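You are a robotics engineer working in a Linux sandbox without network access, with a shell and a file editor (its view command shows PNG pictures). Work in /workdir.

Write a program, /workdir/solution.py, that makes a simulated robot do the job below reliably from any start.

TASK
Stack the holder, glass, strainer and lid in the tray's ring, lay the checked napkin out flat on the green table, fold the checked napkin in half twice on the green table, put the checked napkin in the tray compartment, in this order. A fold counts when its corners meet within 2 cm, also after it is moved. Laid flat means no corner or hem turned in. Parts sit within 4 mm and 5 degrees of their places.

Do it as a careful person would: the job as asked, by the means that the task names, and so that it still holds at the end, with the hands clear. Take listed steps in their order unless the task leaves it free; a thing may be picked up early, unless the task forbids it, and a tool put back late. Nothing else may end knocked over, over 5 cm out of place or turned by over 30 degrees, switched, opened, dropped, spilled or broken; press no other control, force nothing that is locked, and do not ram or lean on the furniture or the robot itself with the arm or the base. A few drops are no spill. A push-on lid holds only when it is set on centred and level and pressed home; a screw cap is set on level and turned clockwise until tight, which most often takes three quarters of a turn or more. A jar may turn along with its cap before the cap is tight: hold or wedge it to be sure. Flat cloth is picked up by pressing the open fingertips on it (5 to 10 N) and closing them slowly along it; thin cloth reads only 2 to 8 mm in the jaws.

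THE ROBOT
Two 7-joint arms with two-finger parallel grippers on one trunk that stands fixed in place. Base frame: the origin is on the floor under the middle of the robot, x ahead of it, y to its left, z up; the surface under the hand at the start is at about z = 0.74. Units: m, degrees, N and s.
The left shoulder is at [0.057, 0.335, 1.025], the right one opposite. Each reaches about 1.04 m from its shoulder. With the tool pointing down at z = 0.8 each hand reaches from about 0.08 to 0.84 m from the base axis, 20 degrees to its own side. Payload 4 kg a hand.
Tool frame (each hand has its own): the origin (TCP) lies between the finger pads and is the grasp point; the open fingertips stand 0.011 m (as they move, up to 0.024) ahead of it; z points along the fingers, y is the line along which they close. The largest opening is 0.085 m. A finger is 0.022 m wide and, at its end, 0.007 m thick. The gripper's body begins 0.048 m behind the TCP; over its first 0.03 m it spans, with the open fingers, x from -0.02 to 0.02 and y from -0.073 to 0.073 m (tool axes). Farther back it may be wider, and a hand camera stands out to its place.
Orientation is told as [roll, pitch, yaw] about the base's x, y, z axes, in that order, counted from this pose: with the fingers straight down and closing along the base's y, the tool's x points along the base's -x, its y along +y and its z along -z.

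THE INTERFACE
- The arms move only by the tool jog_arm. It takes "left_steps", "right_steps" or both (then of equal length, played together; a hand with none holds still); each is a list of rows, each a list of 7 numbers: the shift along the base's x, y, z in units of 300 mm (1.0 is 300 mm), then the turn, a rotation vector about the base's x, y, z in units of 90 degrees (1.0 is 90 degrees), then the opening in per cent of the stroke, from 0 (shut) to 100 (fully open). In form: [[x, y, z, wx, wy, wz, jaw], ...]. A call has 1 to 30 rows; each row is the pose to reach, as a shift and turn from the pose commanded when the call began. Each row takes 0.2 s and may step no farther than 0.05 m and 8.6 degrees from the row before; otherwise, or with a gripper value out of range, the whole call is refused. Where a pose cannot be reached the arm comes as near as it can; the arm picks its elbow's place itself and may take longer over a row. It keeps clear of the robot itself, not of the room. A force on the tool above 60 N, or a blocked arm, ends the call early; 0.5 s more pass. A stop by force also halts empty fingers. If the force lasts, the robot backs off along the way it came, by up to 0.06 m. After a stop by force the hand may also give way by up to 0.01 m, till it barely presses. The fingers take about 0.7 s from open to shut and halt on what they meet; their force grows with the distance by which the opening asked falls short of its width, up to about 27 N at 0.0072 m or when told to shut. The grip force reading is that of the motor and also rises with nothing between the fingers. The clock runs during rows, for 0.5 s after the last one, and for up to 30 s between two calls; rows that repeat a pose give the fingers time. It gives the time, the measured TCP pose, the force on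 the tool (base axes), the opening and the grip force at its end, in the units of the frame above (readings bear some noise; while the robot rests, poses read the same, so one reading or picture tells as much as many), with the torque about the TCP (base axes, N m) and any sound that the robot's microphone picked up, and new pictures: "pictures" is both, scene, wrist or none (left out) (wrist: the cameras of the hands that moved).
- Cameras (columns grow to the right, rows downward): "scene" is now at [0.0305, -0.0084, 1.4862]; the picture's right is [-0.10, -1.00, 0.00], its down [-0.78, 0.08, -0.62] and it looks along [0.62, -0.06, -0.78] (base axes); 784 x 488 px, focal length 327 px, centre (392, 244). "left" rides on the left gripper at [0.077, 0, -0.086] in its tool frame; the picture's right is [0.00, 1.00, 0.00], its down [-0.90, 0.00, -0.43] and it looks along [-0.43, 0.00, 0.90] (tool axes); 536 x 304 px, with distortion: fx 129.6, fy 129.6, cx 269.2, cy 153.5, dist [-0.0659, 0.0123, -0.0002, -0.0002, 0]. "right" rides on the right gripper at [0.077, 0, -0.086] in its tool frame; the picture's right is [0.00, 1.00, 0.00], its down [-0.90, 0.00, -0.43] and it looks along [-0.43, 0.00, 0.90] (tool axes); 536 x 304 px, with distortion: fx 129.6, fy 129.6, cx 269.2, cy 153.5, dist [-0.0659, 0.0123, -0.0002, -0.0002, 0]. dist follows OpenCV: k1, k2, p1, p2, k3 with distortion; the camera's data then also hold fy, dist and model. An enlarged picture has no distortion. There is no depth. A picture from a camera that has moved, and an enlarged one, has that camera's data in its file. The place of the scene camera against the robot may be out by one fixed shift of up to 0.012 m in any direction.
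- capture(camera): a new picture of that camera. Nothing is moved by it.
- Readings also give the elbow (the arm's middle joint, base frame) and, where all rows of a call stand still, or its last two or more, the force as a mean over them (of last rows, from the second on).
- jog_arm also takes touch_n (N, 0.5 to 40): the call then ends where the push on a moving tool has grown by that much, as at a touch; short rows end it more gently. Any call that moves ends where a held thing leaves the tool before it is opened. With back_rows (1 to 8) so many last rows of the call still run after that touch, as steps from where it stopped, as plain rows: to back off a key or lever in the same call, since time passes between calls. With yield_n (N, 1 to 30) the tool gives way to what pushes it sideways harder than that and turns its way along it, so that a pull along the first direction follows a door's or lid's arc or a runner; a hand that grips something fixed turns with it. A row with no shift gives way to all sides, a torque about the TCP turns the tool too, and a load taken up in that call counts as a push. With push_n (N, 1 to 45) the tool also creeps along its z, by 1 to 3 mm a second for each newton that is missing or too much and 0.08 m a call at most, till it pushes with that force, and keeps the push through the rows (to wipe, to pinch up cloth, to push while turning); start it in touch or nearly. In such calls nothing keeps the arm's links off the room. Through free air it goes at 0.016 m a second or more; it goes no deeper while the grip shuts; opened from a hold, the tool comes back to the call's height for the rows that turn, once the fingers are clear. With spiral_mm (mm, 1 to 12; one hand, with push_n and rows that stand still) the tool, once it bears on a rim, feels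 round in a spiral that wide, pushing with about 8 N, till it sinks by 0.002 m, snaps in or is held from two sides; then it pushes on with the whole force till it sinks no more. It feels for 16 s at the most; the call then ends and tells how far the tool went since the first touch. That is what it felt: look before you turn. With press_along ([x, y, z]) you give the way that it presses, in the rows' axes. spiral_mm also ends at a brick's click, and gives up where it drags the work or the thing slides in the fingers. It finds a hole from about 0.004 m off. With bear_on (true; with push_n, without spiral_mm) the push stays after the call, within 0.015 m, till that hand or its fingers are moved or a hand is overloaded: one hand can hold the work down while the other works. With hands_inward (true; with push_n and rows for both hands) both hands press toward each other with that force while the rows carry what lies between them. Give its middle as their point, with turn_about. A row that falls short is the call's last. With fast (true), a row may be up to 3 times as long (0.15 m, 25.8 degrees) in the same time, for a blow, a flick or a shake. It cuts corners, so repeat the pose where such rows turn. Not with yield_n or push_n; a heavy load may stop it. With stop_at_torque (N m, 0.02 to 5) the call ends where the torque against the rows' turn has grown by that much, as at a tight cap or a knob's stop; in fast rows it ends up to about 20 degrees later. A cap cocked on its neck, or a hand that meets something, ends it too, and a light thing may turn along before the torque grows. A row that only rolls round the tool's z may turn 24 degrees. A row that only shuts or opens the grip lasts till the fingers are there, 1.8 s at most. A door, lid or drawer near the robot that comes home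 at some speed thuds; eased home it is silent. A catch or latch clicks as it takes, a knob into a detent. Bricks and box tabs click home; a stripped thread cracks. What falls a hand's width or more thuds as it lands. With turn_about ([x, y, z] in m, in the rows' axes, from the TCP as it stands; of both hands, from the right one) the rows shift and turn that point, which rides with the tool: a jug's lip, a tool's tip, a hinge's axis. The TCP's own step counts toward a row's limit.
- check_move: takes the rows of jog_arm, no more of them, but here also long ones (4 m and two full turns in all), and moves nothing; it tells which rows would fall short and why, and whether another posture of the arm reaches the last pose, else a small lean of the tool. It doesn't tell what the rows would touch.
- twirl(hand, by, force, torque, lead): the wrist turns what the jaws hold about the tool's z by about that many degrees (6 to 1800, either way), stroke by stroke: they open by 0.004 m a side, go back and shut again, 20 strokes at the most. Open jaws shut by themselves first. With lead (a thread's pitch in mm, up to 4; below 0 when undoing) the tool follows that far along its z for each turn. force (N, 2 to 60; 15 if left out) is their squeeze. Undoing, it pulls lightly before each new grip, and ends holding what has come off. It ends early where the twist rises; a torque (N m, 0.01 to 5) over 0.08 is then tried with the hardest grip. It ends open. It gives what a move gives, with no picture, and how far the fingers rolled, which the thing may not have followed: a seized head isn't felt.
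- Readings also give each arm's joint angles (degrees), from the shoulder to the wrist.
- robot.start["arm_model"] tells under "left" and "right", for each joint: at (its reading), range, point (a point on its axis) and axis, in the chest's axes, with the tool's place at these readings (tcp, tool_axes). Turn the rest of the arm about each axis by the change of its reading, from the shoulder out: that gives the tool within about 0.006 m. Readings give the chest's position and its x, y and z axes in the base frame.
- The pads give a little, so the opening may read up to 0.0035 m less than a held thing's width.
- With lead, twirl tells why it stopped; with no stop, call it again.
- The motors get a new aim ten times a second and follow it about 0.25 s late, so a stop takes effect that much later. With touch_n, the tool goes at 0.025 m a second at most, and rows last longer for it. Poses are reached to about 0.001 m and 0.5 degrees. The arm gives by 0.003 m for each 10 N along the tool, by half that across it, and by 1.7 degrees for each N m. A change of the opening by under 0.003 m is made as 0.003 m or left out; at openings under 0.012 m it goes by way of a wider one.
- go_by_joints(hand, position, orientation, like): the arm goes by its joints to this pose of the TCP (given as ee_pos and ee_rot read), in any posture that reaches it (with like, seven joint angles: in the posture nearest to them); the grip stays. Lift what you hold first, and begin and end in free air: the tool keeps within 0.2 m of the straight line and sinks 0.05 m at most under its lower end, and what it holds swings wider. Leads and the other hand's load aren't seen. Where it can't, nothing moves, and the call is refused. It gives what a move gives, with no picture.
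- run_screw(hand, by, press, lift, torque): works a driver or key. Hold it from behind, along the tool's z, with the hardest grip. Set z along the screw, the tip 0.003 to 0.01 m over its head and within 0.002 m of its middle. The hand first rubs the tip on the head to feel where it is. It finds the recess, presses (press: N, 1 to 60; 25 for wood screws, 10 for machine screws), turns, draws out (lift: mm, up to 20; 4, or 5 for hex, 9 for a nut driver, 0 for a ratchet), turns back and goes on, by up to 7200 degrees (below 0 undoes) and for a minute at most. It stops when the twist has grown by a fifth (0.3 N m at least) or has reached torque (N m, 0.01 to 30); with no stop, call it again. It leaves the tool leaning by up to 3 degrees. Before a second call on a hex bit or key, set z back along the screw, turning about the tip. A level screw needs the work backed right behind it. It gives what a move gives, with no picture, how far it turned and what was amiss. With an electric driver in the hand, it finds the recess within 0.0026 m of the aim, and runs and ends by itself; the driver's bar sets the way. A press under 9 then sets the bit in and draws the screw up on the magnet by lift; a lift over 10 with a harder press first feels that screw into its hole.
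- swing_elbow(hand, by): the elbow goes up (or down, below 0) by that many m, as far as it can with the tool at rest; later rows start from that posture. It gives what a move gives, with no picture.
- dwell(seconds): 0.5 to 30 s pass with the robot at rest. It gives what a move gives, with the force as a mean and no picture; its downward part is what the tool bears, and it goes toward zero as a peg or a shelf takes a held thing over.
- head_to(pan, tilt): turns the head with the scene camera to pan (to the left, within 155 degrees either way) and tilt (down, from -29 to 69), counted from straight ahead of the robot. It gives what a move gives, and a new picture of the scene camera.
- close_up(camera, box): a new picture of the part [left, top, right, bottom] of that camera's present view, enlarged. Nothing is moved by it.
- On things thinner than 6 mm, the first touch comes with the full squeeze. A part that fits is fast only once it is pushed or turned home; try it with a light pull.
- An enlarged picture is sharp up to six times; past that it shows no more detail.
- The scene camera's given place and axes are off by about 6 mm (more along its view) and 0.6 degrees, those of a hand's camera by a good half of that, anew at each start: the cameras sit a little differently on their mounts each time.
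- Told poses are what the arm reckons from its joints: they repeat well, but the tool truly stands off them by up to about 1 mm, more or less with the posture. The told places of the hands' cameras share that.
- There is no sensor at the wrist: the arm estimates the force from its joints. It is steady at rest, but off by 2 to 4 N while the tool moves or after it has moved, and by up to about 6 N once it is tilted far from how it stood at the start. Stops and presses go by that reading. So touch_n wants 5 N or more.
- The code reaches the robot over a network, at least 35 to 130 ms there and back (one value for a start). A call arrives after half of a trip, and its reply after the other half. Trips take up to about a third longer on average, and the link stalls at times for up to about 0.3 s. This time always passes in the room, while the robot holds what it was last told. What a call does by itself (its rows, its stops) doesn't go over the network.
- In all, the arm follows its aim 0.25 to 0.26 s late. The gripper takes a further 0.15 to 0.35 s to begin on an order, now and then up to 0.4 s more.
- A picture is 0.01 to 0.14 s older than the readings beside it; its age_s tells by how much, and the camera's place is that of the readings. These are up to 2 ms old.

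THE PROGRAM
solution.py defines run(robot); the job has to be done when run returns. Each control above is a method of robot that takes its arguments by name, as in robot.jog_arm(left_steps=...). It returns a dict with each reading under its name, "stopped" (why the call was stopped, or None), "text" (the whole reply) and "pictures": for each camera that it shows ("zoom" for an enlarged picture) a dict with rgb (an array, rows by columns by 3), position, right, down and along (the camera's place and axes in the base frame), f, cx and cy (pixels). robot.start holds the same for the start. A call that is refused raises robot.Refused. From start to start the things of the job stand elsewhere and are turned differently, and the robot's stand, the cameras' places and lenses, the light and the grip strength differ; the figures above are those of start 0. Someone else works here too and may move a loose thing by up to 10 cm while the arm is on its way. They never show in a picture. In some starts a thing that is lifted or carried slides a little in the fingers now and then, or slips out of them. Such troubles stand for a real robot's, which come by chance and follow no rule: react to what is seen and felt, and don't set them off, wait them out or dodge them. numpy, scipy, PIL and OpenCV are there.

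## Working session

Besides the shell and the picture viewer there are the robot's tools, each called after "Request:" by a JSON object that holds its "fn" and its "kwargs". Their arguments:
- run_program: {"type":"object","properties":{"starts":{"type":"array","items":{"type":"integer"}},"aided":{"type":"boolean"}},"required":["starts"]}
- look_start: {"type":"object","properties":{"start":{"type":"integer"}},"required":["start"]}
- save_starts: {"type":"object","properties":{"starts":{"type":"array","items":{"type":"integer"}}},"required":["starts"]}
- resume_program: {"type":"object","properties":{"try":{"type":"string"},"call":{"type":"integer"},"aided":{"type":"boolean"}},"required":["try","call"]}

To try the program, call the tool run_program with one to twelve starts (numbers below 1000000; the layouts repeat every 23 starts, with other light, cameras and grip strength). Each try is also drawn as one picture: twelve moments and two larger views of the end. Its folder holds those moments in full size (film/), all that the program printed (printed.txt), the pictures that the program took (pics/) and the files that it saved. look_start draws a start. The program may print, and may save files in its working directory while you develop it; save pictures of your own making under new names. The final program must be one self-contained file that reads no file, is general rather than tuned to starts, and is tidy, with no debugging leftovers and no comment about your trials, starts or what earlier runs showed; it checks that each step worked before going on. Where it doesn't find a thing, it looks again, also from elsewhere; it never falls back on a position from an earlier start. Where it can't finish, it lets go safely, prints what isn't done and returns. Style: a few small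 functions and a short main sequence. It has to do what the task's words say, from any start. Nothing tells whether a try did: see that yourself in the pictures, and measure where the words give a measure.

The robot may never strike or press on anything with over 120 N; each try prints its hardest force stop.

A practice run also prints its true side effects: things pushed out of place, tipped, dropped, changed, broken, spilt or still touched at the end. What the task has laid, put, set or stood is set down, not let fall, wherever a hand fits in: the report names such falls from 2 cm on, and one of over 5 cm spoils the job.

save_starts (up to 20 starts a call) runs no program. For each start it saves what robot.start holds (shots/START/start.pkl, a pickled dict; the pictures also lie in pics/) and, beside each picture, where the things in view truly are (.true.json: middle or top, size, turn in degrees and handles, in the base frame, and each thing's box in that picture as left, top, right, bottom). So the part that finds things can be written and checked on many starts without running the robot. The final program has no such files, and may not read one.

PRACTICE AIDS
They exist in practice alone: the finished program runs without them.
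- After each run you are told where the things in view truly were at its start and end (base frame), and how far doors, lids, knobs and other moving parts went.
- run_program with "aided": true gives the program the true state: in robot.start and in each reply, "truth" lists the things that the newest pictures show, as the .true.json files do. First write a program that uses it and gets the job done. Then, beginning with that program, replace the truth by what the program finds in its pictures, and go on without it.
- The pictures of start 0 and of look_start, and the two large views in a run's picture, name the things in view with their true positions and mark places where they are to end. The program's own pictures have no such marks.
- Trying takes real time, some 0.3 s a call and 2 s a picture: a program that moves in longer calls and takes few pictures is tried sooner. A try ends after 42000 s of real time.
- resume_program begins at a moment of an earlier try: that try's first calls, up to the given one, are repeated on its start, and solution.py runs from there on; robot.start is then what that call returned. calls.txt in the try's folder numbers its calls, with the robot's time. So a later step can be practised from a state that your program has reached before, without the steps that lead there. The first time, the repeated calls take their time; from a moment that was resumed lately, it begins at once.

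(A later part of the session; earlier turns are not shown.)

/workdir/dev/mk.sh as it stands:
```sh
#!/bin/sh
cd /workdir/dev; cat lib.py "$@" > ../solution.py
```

```bash
cd /workdir/src; ls -la; wc -l *.py; cat ALL; cat mk.sh
```

```text
total 272
drwxr-xr-x 3 agent agent  4096 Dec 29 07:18 .
drwxr-xr-x 8 agent agent  4096 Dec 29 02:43 ..
-rw-r--r-- 1 agent agent    59 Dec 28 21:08 ALL
-rw-r--r-- 1 agent agent  8468 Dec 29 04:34 core.py
-rw-r--r-- 1 agent agent  8454 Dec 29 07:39 dbg.py
-rw-r--r-- 1 agent agent   941 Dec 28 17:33 dd.py
-rw-r--r-- 1 agent agent   797 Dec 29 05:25 ev.py
-rw-r--r-- 1 agent agent  4772 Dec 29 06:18 ev2.py
-rw-r--r-- 1 agent agent 15134 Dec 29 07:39 fold.py
-rw-r--r-- 1 agent agent  1263 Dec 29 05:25 lg.py
-rw-r--r-- 1 agent agent  1413 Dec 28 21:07 main.py
-rwxr-xr-x 1 agent agent   125 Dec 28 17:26 mk.sh
-rw-r--r-- 1 agent agent  3605 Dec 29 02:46 mock.py
-rw-r--r-- 1 agent agent   793 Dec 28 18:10 n7.py
-rw-r--r-- 1 agent agent   838 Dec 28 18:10 n8.py
-rw-r--r-- 1 agent agent  6539 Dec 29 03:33 napkin.py
drwxr-xr-x 2 agent agent  4096 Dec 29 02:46 old
-rw-r--r-- 1 agent agent 15248 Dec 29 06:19 parts.py
-rwxr-xr-x 1 agent agent   182 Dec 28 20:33 pp.sh
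-rw-r--r-- 1 agent agent 14003 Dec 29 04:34 see.py
-rw-r--r-- 1 agent agent   646 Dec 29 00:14 sheet.py
-rw-r--r-- 1 agent agent 19567 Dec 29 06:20 stack.py
-rw-r--r-- 1 agent agent   827 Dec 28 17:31 t0.py
-rw-r--r-- 1 agent agent   860 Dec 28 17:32 t1.py
-rw-r--r-- 1 agent agent   836 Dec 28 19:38 t10.py
-rw-r--r-- 1 agent agent   562 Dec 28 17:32 t2.py
-rw-r--r-- 1 agent agent  2348 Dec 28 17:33 t3.py
-rw-r--r-- 1 agent agent  1452 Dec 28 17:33 t4.py
-rw-r--r-- 1 agent agent  1422 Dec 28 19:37 t5.py
-rw-r--r-- 1 agent agent   721 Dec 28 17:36 t6.py
-rw-r--r-- 1 agent agent   361 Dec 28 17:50 t7.py
-rw-r--r-- 1 agent agent  2255 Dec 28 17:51 t8.py
-rw-r--r-- 1 agent agent   887 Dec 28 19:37 t9.py
-rw-r--r-- 1 agent agent  2304 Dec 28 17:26 x1.py
-rw-r--r-- 1 agent agent   333 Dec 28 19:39 x2.py
-rw-r--r-- 1 agent agent   377 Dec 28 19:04 x3.py
-rw-r--r-- 1 agent agent   272 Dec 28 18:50 x4.py
-rw-r--r-- 1 agent agent  1002 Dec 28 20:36 x5.py
-rw-r--r-- 1 agent agent  1606 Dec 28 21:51 x6.py
-rw-r--r-- 1 agent agent   716 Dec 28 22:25 x7.py
-rw-r--r-- 1 agent agent  1254 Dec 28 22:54 x8.py
-rw-r--r-- 1 agent agent    72 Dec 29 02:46 x9.py
-rw-r--r-- 1 agent agent   219 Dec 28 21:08 xc.py
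-rw-r--r-- 1 agent agent  1175 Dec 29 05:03 xd.py
-rw-r--r-- 1 agent agent  1512 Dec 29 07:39 xe.py
-rw-r--r-- 1 agent agent 13817 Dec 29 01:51 xv.py
   218 core.py
   130 dbg.py
    16 dd.py
    11 ev.py
    68 ev2.py
   284 fold.py
    17 lg.py
    36 main.py
    43 mock.py
    13 n7.py
    12 n8.py
   130 napkin.py
   244 parts.py
   297 see.py
    11 sheet.py
   371 stack.py
    17 t0.py
    15 t1.py
    10 t10.py
    10 t2.py
    33 t3.py
    19 t4.py
    20 t5.py
    12 t6.py
     7 t7.py
    33 t8.py
    13 t9.py
    37 x1.py
     9 x2.py
     8 x3.py
     7 x4.py
    12 x5.py
    20 x6.py
    12 x7.py
    15 x8.py
     2 x9.py
     3 xc.py
    17 xd.py
    22 xe.py
   153 xv.py
  2407 total
core.py see.py parts.py stack.py napkin.py fold.py main.py
#!/bin/sh
cd /workdir/src; cat "$@" > ../solution.py; python3 -c "import ast;ast.parse(open('/workdir/solution.py').read())"
```

```bash
cd /workdir/src; cat fold.py
```

```text
# ---------------------------------------------------------------- handling the napkin

HOVER = 0.92
NEAR, FAR = (0, 1), (3, 2)
SPLAY = (14, -12)
TRAIL = 0.12
HANG = 0.175
# How hanging cloth is laid down: distance still to go, height, and share of the hands' roll.
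LANDING = np.array([(0.22, HANG, 0), (0.185, 0.14, 0.3), (0.11, 0.08, 0.75), (0.04, 0.038, 1), (0, 0.023, 1)])


def parked(tray):
    """Where the hands wait, out of the scene camera's way to the right of the tray."""
    return {"left": (np.array([tray[0] - 0.1, max(0.1, tray[1]), 0.96]), tool(-255)),
            "right": (np.array([tray[0] - 0.085, min(-0.45, tray[1] - 0.54), 0.96]), tool(-255))}


def touching(point, axes, jaw, height):
    """The pose that has the fingertips' lowest edge at this height over point."""
    edge = fingertips(jaw / 100 * STROKE) * axes[:, 2] - 0.011 * np.clip(axes[2, 0] / 0.04, -1, 1) * axes[:, 0]
    edge -= 0.007 * np.clip(axes[2, 1] / 0.1, -1, 1) * axes[:, 1]
    return level(point) + UP * height - edge, axes, jaw


def abreast(points):
    """Holds (point, axes) for two hands that stand side by side and close across the line between them."""
    way = points[1] - points[0]
    return {h: (p, within_reach(h, p + 0.045 * UP, tool(heading(way) - 180, pitch), -leftward(way)))
            for h, p, pitch in zip(HANDS, points, SPLAY)}


def towing(start, ahead, end):
    """Points on a smooth way from start to end, each with the heading of a napkin that trails behind it."""
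    t = np.linspace(0, 1, 200)[:, None]
    lead = min(0.1, (end[1] - start[1]) / 3)
    out, bend = start + lead * ahead, np.array([end[0] - lead / 5, start[1] + lead, 0])
    points = level((1 - t) ** 3 * start + 3 * t * (1 - t) ** 2 * out + 3 * t ** 2 * (1 - t) * bend + t ** 3 * end)
    way = [(points[0], heading(ahead))]
    for before, point in zip(points, points[1:]):
        ahead = unit(point - before + TRAIL * ahead)
        if norm(point - way[-1][0]) > 0.016:
            way.append((point, heading(ahead)))
    return way + [(points[-1], heading(ahead))]


class Folder:
    """Spreads, folds and puts away the napkin with both hands."""

    def __init__(self, arms, eyes, tray):
        self.arms, self.eyes, self.tray = arms, eyes, tray
        self.park = parked(tray)
        self.stand_back()
        self.front = table_front(eyes.look("scene"), tray)
        self.left = min(on_tray(tray, TRAY_SIZE * [i, j, 0] / 2)[1] for i in (-1, 1) for j in (-1, 1))
        self.middle = np.array([self.front + 0.21, self.left - 0.21, CLOTH])
        self.napkin = self.marks = None

    def tips(self, hand):
        position, axes = self.arms.pose(hand)
        return position + TIP * axes[:, 2]

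    def stand_back(self):
        """Takes both hands up and out of the scene camera's way."""
        arms = self.arms
        arms.go({h: [aloft(h, self.tips(h), arms.pose(h)[1], HOVER)] for h in HANDS if self.tips(h)[2] < HOVER - 0.01})
        if not all(arms.arrived(h, *self.park[h]) for h in HANDS):
            arms.travel(self.park)

    def look(self):
        """Finds the napkin; if need be in a wider view, and with the hands farther aside."""
        for aside in (0, 0.14):
            self.park = {h: (p + [0, side * aside, 0], axes) for side, (h, (p, axes)) in zip((1, -1), self.park.items())}
            self.stand_back()
            for half in (0.22, 0.34, 0.5):
                self.napkin = spot_napkin(self.eyes.look("scene", self.middle, half), self.middle[2])
                if self.napkin:
                    return self.napkin
        raise Trouble("the napkin is not to be seen")

    def hover(self, holds, jaw, height):
        """Brings the fingertips to this height over the holds."""
        if max(norm(level(self.tips(h) - point)) for h, (point, _) in holds.items()) > 0.08:
            self.arms.travel({h: aloft(h, *hold, HOVER) for h, hold in holds.items()}, jaw=jaw)
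        self.arms.go({h: [touching(*hold, jaw, height)] for h, hold in holds.items()})

    def press_on(self, holds, jaw, force):
        """Sets the fingertips on the cloth; gives the options that keep them pressed there, or None if it was moved."""
        self.hover(holds, jaw, 0.785)
        if not self.napkin.still_in(self.eyes.look("scene", self.napkin.centre, 0.22)):
            return None
        offset = max(0.0, *(self.arms.state[h + "_force"][2] for h in holds))
        self.arms.go({h: [touching(*hold, jaw, TABLE + 0.004)] for h, hold in holds.items()}, step=0.021)
        return dict(push_n=force + offset, press_along=[0, 0, -1])

    def drag(self, pair, depth, goal):
        """Presses shut fingertips on the cloth this deep inside two corners and slides them to goal(corners, k)."""
        for _ in range(3):
            corners = self.look().corners
            starts, ends = [inset(corners, k, depth) for k in pair], [goal(corners, k) for k in pair]
            yaw = np.clip(heading(starts[1] - starts[0]), -115, -65) - 180
            close = min(norm(starts[1] - starts[0]), norm(ends[1] - ends[0])) < 0.22
            holds = {}
            for h, a, b, pitch in zip(HANDS, starts, ends, (18, -12) if close else (6, -6)):
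                farthest = max(a, b, key=lambda p: norm(p - SHOULDER[h]))
                holds[h] = a, within_reach(h, farthest + 0.04 * UP, tool(yaw, pitch))
            pressing = self.press_on(holds, 0, 6)
            if pressing:
                self.arms.go({h: [()] * 3 for h in HANDS}, **pressing)
                self.arms.go({h: [(self.arms.pose(h)[0] + level(b - a),)] for h, a, b in zip(HANDS, starts, ends)},
                             step=0.015, **pressing)
                return

    def lay_flat(self):
        """Pulls the corners out into a square beside the tray. A push inward first rolls out what is tucked under."""
        deep, wide = SIDE + 0.015, SIDE + 0.004
        square = np.array([[0, 0, 0], [0, -wide, 0], [deep, -wide, 0], [deep, 0, 0]]) + [self.front + 0.025, self.left - 0.038, CLOTH]
        self.drag(NEAR, 0.02, lambda corners, k: inset(square, k, 0.02))
        for pair in (FAR, NEAR, FAR, NEAR, FAR):
            self.drag(pair, 0.045, lambda corners, k: inset(corners, k, 0.07))
            self.drag(pair, 0.02, lambda corners, k: inset(square, k, 0.02))
            if self.look().flat():
                self.marks = self.napkin.middle_mark(1), self.napkin.middle_mark(0)
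                return
        raise Trouble("the napkin does not lie flat")

    def pinch(self, holds, jaw, toward=np.zeros(3)):
        """Gathers a ridge of cloth in each hand; tells whether all hold some. The hands can follow one finger."""
        arms = self.arms
        pressing = self.press_on(holds, jaw, 8)
        if not pressing:
            return False
        for stage in ((jaw, *range(jaw, 25, -8), 26), (18, 18)):
            paths = {h: [] for h in holds}
            for h, (_, axes) in holds.items():
                tip = arms.pose(h)[0] + axes[:, 2] * fingertips(arms.jaw[h] / 100 * STROKE)
                for k, narrower in enumerate(stage):
                    # A row without a shift would wait for the fingers.
                    nudge = 0.001 * level(axes[:, 0]) * (k % 2 == 0)
                    follow = toward * (arms.jaw[h] - narrower) / 200 * STROKE
                    paths[h].append((tip + nudge + follow - axes[:, 2] * fingertips(narrower / 100 * STROKE), axes, narrower))
            with suppress(Slipped):
                arms.go(paths, **pressing)
        with suppress(Slipped):
            arms.go({h: [(arms.pose(h)[0] + 0.003 * UP,), (None, None, 0)] for h in holds})
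        if min(arms.width(h) for h in holds) > 0.0008:
            return True
        self.let_go(np.zeros(3), holds)
        return False

    def swing(self, stations, pull=0.0):
        """Carries the held edge through stations of (middle, height, heading, left roll, right roll)."""
        half = (norm(level(self.tips("right") - self.tips("left"))) + pull) / 2
        while stations:
            paths = {h: [] for h in HANDS}
            for middle, height, way, *rolls in stations:
                for h, side, pitch, roll in zip(HANDS, (-1, 1), SPLAY, rolls):
                    axes = turn(towards(way), roll) @ tool(way - 180, pitch)
                    paths[h].append(aloft(h, middle + side * half * towards(way), axes, TABLE + height))
            if not self.arms.go(paths, step=0.035):
                return
            here = self.held_edge()[0]
            stations = stations[np.argmin([norm(level(middle) + UP * (TABLE + height) - here) for middle, height, *_ in stations]) + 1:]
        raise Trouble("the hands cannot carry the napkin all the way")

    def held_edge(self):
        left, right = self.tips("left"), self.tips("right")
        return (left + right) / 2, heading(right - left)

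    def let_go(self, ahead, hands=HANDS):
        """Opens the fingers, keeping the one over the cloth where it is, and draws them off."""
        paths = {}
        for hand in hands:
            position, axes = self.arms.pose(hand)
            paths[hand] = [(position + ahead * jaw / 200 * STROKE + 0.001 * k * UP, None, jaw) for k, jaw in enumerate((15, 30, 30, 30), 1)]
            paths[hand].append((position + 0.02 * ahead - 0.045 * axes[:, 2],))
        self.arms.go(paths)

    def sight(self, ends, mark, jaw):
        """Measures both ends of a fold line with the hands' cameras; None if the cloth does not end there."""
        way = unit(ends[1] - ends[0])
        self.hover(abreast([end - 0.035 * way for end in ends]), jaw, 0.81)
        found = []
        for hand, end, inward in zip(HANDS, ends, (way, -way)):
            view = self.eyes.look(hand, end + 0.015 * inward, 0.05)
            found.append(cloth_edge(view, end + leftward(way) * way_to_mark(view, end, leftward(way), inward, mark), inward))
        return None if any(end is None for end in found) else found

    def take_across(self, ends, mark, insets, jaw):
        """Pinches both ends of a fold line and lifts them until the two halves hang; tells whether that worked."""
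        ends = self.sight(ends, mark, jaw)
        if ends is None:
            return False
        way = unit(ends[1] - ends[0])
        if not self.pinch(abreast((ends[0] + insets[0] * way, ends[1] - insets[1] * way)), jaw):
            return False
        middle, way = self.held_edge()
        self.swing([(middle, height, way, 0, 0) for height in (0.03, HANG)], pull=0.003)
        return True

    def lay_down(self, end, way, ahead, first, last):
        """Trails the hanging cloth onto the table while the hands roll over, so that it leaves the fingers nearly straight."""
        self.swing([(end - back * ahead, height, way, *np.add(first, share * np.subtract(last, first)))
                    for back, height, share in LANDING])
        self.let_go(ahead)

    def check_size(self, share, what):
        if abs(self.look().share / share - 1) > 0.12:
            raise Trouble(f"{what} has not come out even")

    def fold_once(self):
        """Lifts the middle line and lays the hanging halves down with the crease towards the tray.

        The half that comes to lie below is left a little longer, so that the next pinch takes both layers.
        """
        for _ in range(3):
            mark = self.marks[0] - 0.0025 / CHECK
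            left, right = self.napkin.halfway(3, -mark), self.napkin.halfway(1, mark)
            if self.take_across(self.napkin.span(left, unit(right - left)), mark, (0.006, 0.006), 42):
                break
            self.lay_flat()
        else:
            raise Trouble("the fingers do not get hold of the napkin")
        middle, way = self.held_edge()
        end = np.array([self.front + 0.03 + SIDE / 2, min(self.left - 0.09, -0.13), TABLE])
        self.swing([((middle + end - LANDING[0, 0] * towards(90)) / 2, HANG, way / 2, -20, -5)])
        self.lay_down(end, 0, towards(90), (-35, -10), (-45, -38))
        self.check_size(1 / 2, "the first fold")

    def fold_again(self):
        """Lifts the middle of the folded strip and lays its halves down with the crease towards the robot."""
        for _ in range(3):
            napkin, mark = self.napkin, self.marks[1] - 0.001 / CHECK
            ends = napkin.span(napkin.halfway(1, mark), -leftward(unit(napkin.corners[3] - napkin.corners[0])))
            if self.take_across(ends, mark, (0.002, 0.0035), 50):
                break
            self.look()
        else:
            raise Trouble("the fingers do not get hold of the napkin")
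        self.lay_down(np.array([0.56, self.held_edge()[0][1], TABLE]), -90, towards(180), (10, 10), (42, 42))
        self.check_size(1 / 4, "the second fold")

    def scoop(self, ahead):
        """Takes the middle of the crease that faces about this way with the left hand; gives the way it truly faces."""
        for _ in range(3):
            corners = self.napkin.corners
            ahead = max(-leftward(unit(np.roll(corners, -1, 0) - corners)), key=lambda outward: outward @ ahead)
            edge, axes = self.napkin.span(self.napkin.centre, ahead)[1], tool(heading(ahead) + 90)
            axes = within_reach("left", edge + 0.04 * UP, axes, ahead)
            self.hover({"left": (edge, axes)}, 50, 0.81)
            edge = cloth_edge(self.eyes.look("left", edge, 0.05), edge, -ahead)
            if edge is not None and self.pinch({"left": (edge + 0.003 * ahead, axes)}, 50, -ahead):
                return ahead
            self.look()
        raise Trouble("the fingers do not get hold of the folded napkin")

    def tow(self, ahead):
        """Draws the napkin over the table and the tray's rim. It stays low, as its halves would shift if it hung."""
        end = on_tray(self.tray, COMPARTMENT + [-0.011, 0.068, 0])
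        places = [self.left - 0.12, self.left - 0.07, self.left - 0.03, self.left + 0.05, end[1] - 0.04, end[1]]
        path = []
        for k, (point, way) in enumerate(towing(self.tips("left"), ahead, end)):
            axes = turn(towards(way + 90), np.interp(k, [0, 2, 9], [0, 10, 20])) @ tool(way + 90)
            path.append(aloft("left", point, axes, TABLE + np.interp(point[1], places, [0.012, 0.04, 0.06, 0.06, 0.035, 0.018])))
        if self.arms.go({"left": path}, step=0.03):
            raise Trouble("the hand cannot draw the napkin all the way")
        self.let_go(towards(90), ["left"])

    def put_away(self):
        ahead = towards(180)
        for _ in range(3):
            try:
                self.tow(self.scoop(ahead))
                break
            except Slipped:
                ahead = towards(yaw_of(self.arms.pose("left")[1]) - 90)
                self.let_go(ahead, ["left"])
                self.look()
        self.middle = on_tray(self.tray, COMPARTMENT + 0.012 * UP)
        self.park["left"] = self.middle + [-0.05, 0.3, 0.22], tool(-255)
        corners = (self.look().corners - self.middle) @ turn(UP, self.tray[2])
        if (np.abs(corners) > COMPARTMENT_SIZE / 2).any() or abs(4 * self.napkin.share - 1) > 0.2:
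            raise Trouble("the napkin does not lie folded in the compartment")
```

```bash
cd /workdir/src; cat core.py; cat main.py
```

```text
from collections import namedtuple
from contextlib import suppress
from itertools import cycle, product

import cv2
import numpy as np
from scipy.ndimage import gaussian_filter1d
from scipy.optimize import least_squares
from scipy.spatial.transform import Rotation

HANDS = ("left", "right")
UP = np.array([0.0, 0.0, 1.0])
TABLE = 0.74
STROKE = 0.085
SHOULDER = {"left": np.array([0.057, 0.335, 1.025]), "right": np.array([0.057, -0.335, 1.025])}
FINGERS_DOWN = np.diag([-1.0, 1.0, -1.0])


class Trouble(Exception):
    """A step did not work out."""


class Slipped(Trouble):
    """What a hand held has left it."""


# ---------------------------------------------------------------- geometry

def norm(v):
    return np.linalg.norm(v, axis=-1)


def unit(v):
    v = np.asarray(v, float)
    return v / (norm(v)[..., None] + 1e-12)


def level(v):
    return np.asarray(v, float) * [1, 1, 0]


def heading(v):
    return np.degrees(np.arctan2(v[1], v[0]))


def towards(degrees):
    return np.array([np.cos(np.radians(degrees)), np.sin(np.radians(degrees)), 0.0])


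def leftward(way):
    return np.cross(UP, way)


def turn(axis, degrees):
    return Rotation.from_rotvec(unit(axis) * np.radians(degrees)).as_matrix()


def angle(a, b):
    return np.degrees(np.arccos(np.clip(unit(a) @ unit(b), -1, 1)))


def tool(yaw, pitch=0.0):
    """Tool axes: fingers down, turned by yaw, leaning to the camera's side by pitch."""
    return turn(UP, yaw) @ FINGERS_DOWN @ turn([0, 1, 0], pitch)


def bearing(hand, point):
    return heading(point - SHOULDER[hand])


def wrap(degrees):
    return (degrees + 180) % 360 - 180


def align(a, b):
    """The smallest turn that takes direction a to direction b."""
    return turn(np.cross(a, b), angle(a, b))


def yaw_of(axes):
    return heading(-(align(axes[:, 2], -UP) @ axes)[:, 0])


def twist(hand, position, axes):
    """About how far the last joint stands from the middle of its range."""
    return wrap(bearing(hand, position) - 180 - yaw_of(axes))


def stretch(hand, position, axes):
    """Distance from shoulder to wrist."""
    return norm(position - 0.3095 * axes[:, 2] - SHOULDER[hand])


def reachable(hand, position, axes):
    return 0.255 < stretch(hand, position, axes) < 0.712 and abs(twist(hand, position, axes)) < 150


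def fingertips(width):
    """How far the fingertips stand ahead of the TCP at this opening."""
    return 0.0245 - 0.0135 * (width / STROKE) ** 2.2


TIP = fingertips(0)


def within_reach(hand, tip, axes, hinge=None):
    """These axes, leaning from or to the shoulder as far as it takes to get the shut fingertips to tip."""
    hinge = -leftward(level(tip - SHOULDER[hand])) if hinge is None else hinge
    for lean in sorted(range(-20, 56), key=abs):
        leaning = turn(hinge, lean) @ axes
        if 0.275 < stretch(hand, tip - TIP * leaning[:, 2], leaning) < 0.703:
            return leaning
    return axes


def aloft(hand, point, axes, height):
    """The pose that has the fingertips at this height over point."""
    tip = level(point) + UP * height
    axes = within_reach(hand, tip, axes)
    return tip - TIP * axes[:, 2], axes


# ---------------------------------------------------------------- arms

class Arms:
    """Moves the hands along straight lines and keeps the newest readings."""

    def __init__(self, robot):
        self.robot = robot
        self.state = robot.start
        self.jaw = {h: min(100.0, 100 * self.width(h) / STROKE) for h in HANDS}

    def pose(self, hand):
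        axes = Rotation.from_euler("xyz", self.state[hand + "_ee_rot"], degrees=True).as_matrix()
        return np.array(self.state[hand + "_ee_pos"], float), axes @ FINGERS_DOWN

    def width(self, hand):
        return self.state[hand + "_gripper_width"]

    def wait(self, seconds):
        self.state = self.robot.dwell(seconds=seconds)

    def rows(self, paths, step, swing):
        """Cuts paths of (position, axes, jaw) into rows; None keeps a value."""
        now = {h: (*self.pose(h), self.jaw[h]) for h in paths}
        rows = {h: [] for h in paths}
        for points in zip(*paths.values()):
            goal = {h: [old if new is None else new for old, new in zip(now[h], (*p, None, None, None))]
                    for h, p in zip(paths, points)}
            spin = {h: Rotation.from_matrix(goal[h][1] @ now[h][1].T).as_rotvec() for h in paths}
            need = max(max(norm(goal[h][0] - now[h][0]) / step, np.degrees(norm(spin[h])) / swing) for h in paths)
            count = max(1, int(np.ceil(need - 1e-6)))
            for h in paths:
                (p, axes, jaw), (p1, _, jaw1) = now[h], goal[h]
                rows[h] += [(p + t * (p1 - p), Rotation.from_rotvec(t * spin[h]).as_matrix() @ axes, jaw + t * (jaw1 - jaw))
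                            for t in np.arange(1, count + 1) / count]
            now = goal
        return rows

    def go(self, paths, step=0.045, swing=8.0, **options):
        """Plays the paths of one or both hands together; tells why it stopped early, if it did."""
        rows = self.rows(paths, step, swing)
        while any(rows.values()):
            steps = {}
            for h in rows:
                p0, axes0 = self.pose(h)
                steps[h] = np.array([[*(p - p0) / 0.3, *Rotation.from_matrix(axes @ axes0.T).as_rotvec() / (np.pi / 2),
                                      np.clip(jaw, 0, 100)] for p, axes, jaw in rows[h][:30]])
            count = min(int(np.cumprod(norm(s[:, 3:6]) < 1.75).sum()) for s in steps.values())
            self.state = self.robot.jog_arm(**{h + "_steps": s[:count].tolist() for h, s in steps.items()}, **options)
            for h in rows:
                self.jaw[h] = rows[h][count - 1][2]
                rows[h] = rows[h][count:]
            if "left the tool" in (self.state["stopped"] or ""):
                raise Slipped("what the hand held has slipped out")
            if self.state["stopped"] or "out of reach" in self.state["text"]:
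                return self.state["stopped"] or "out of reach"
        return None

    def move(self, hand, position=None, axes=None, jaw=None, **options):
        return self.go({hand: [(position, axes, jaw)]}, **options)

    def arrived(self, hand, position, axes):
        p, now = self.pose(hand)
        return norm(p - position) < 0.005 and Rotation.from_matrix(axes @ now.T).magnitude() < 0.05

    def route(self, hand, position, axes, jaw):
        """A straight path that turns the hand the way round that its last joint allows."""
        p0, axes0 = self.pose(hand)
        joint = self.state[hand + "_joint angles"][6] * (1 if hand == "left" else -1)
        twist0 = joint + wrap(twist(hand, p0, axes0) - joint)
        spin = wrap(bearing(hand, position) - bearing(hand, p0)) - twist(hand, position, axes) + twist0
        lean0, lean1 = (Rotation.from_matrix(align(-UP, a[:, 2])).as_rotvec() for a in (axes0, axes))
        count = int(max(norm(position - p0) / 0.044, (abs(spin) + np.degrees(norm(lean1 - lean0))) / 7.9)) + 1
        return [(p0 + t * (position - p0),
                 Rotation.from_rotvec(lean0 + t * (lean1 - lean0)).as_matrix() @ tool(yaw_of(axes0) + t * spin), jaw)
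                for t in np.arange(1, count + 1) / count]

    def travel(self, goals, jaw=None):
        """Takes hands through free air to their (position, axes)."""
        paths = {h: self.route(h, *goal, jaw) for h, goal in goals.items()}
        count = max(map(len, paths.values()))
        self.go({h: path + path[-1:] * (count - len(path)) for h, path in paths.items()})
        for hand, (position, axes) in goals.items():
            if not self.arrived(hand, position, axes):
                self.go({hand: self.route(hand, position, axes, jaw)})
            if not self.arrived(hand, position, axes):
                self.change_posture(hand, position, axes)

    def change_posture(self, hand, position, axes):
        side = 1 if hand == "left" else -1
        like = [-side * bearing(hand, position), 35, 0, 80, 0, 65, side * twist(hand, position, axes)]
        orientation = Rotation.from_matrix(axes @ FINGERS_DOWN).as_euler("xyz", degrees=True)
        try:
            self.state = self.robot.go_by_joints(hand=hand, position=position.tolist(),
                                                 orientation=orientation.tolist(), like=[float(q) for q in like])
        except self.robot.Refused:
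            raise Trouble(f"the {hand} hand cannot get where it is needed") from None


# ---------------------------------------------------------------- the job

def let_go_safely(arms):
    """Sets down whatever the hands hold and lifts them clear."""
    holding = [h for h in HANDS if arms.jaw[h] < 1 and arms.width(h) > 0.0008]
    with suppress(Slipped):
        arms.go({h: [(level(arms.pose(h)[0]) + UP * (TABLE + 0.03),)] for h in holding}, step=0.005, touch_n=6)
    arms.go({h: [(None, None, min(100, 100 * (arms.width(h) + 0.02) / STROKE))] for h in holding})
    arms.go({h: [(arms.pose(h)[0] + UP * max(0, 0.96 - arms.pose(h)[0][2]),)] for h in HANDS})


def steps(arms, eyes):
    """Does the job, pausing after each of its steps."""
    stacker = Stacker(arms, eyes, survey(arms, eyes))
    yield stacker.build()
    folder = Folder(arms, eyes, stacker.tray)
    yield folder.lay_flat()
    yield folder.fold_once()
    yield folder.fold_again()
    yield folder.put_away()
    yield stacker.check()


def run(robot):
    arms = Arms(robot)
    left_to_do = ["the stack", "laying the napkin flat", "the first fold", "the second fold", "putting the napkin away",
                  "the last check of the stack"]
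    try:
        for _ in steps(arms, Eyes(robot, arms)):
            left_to_do.pop(0)
        print("The job is done.")
    except (Trouble, robot.Refused) as trouble:
        print(f"Stopped: {trouble}. Not done: {', '.join(left_to_do)}.")
        let_go_safely(arms)
```

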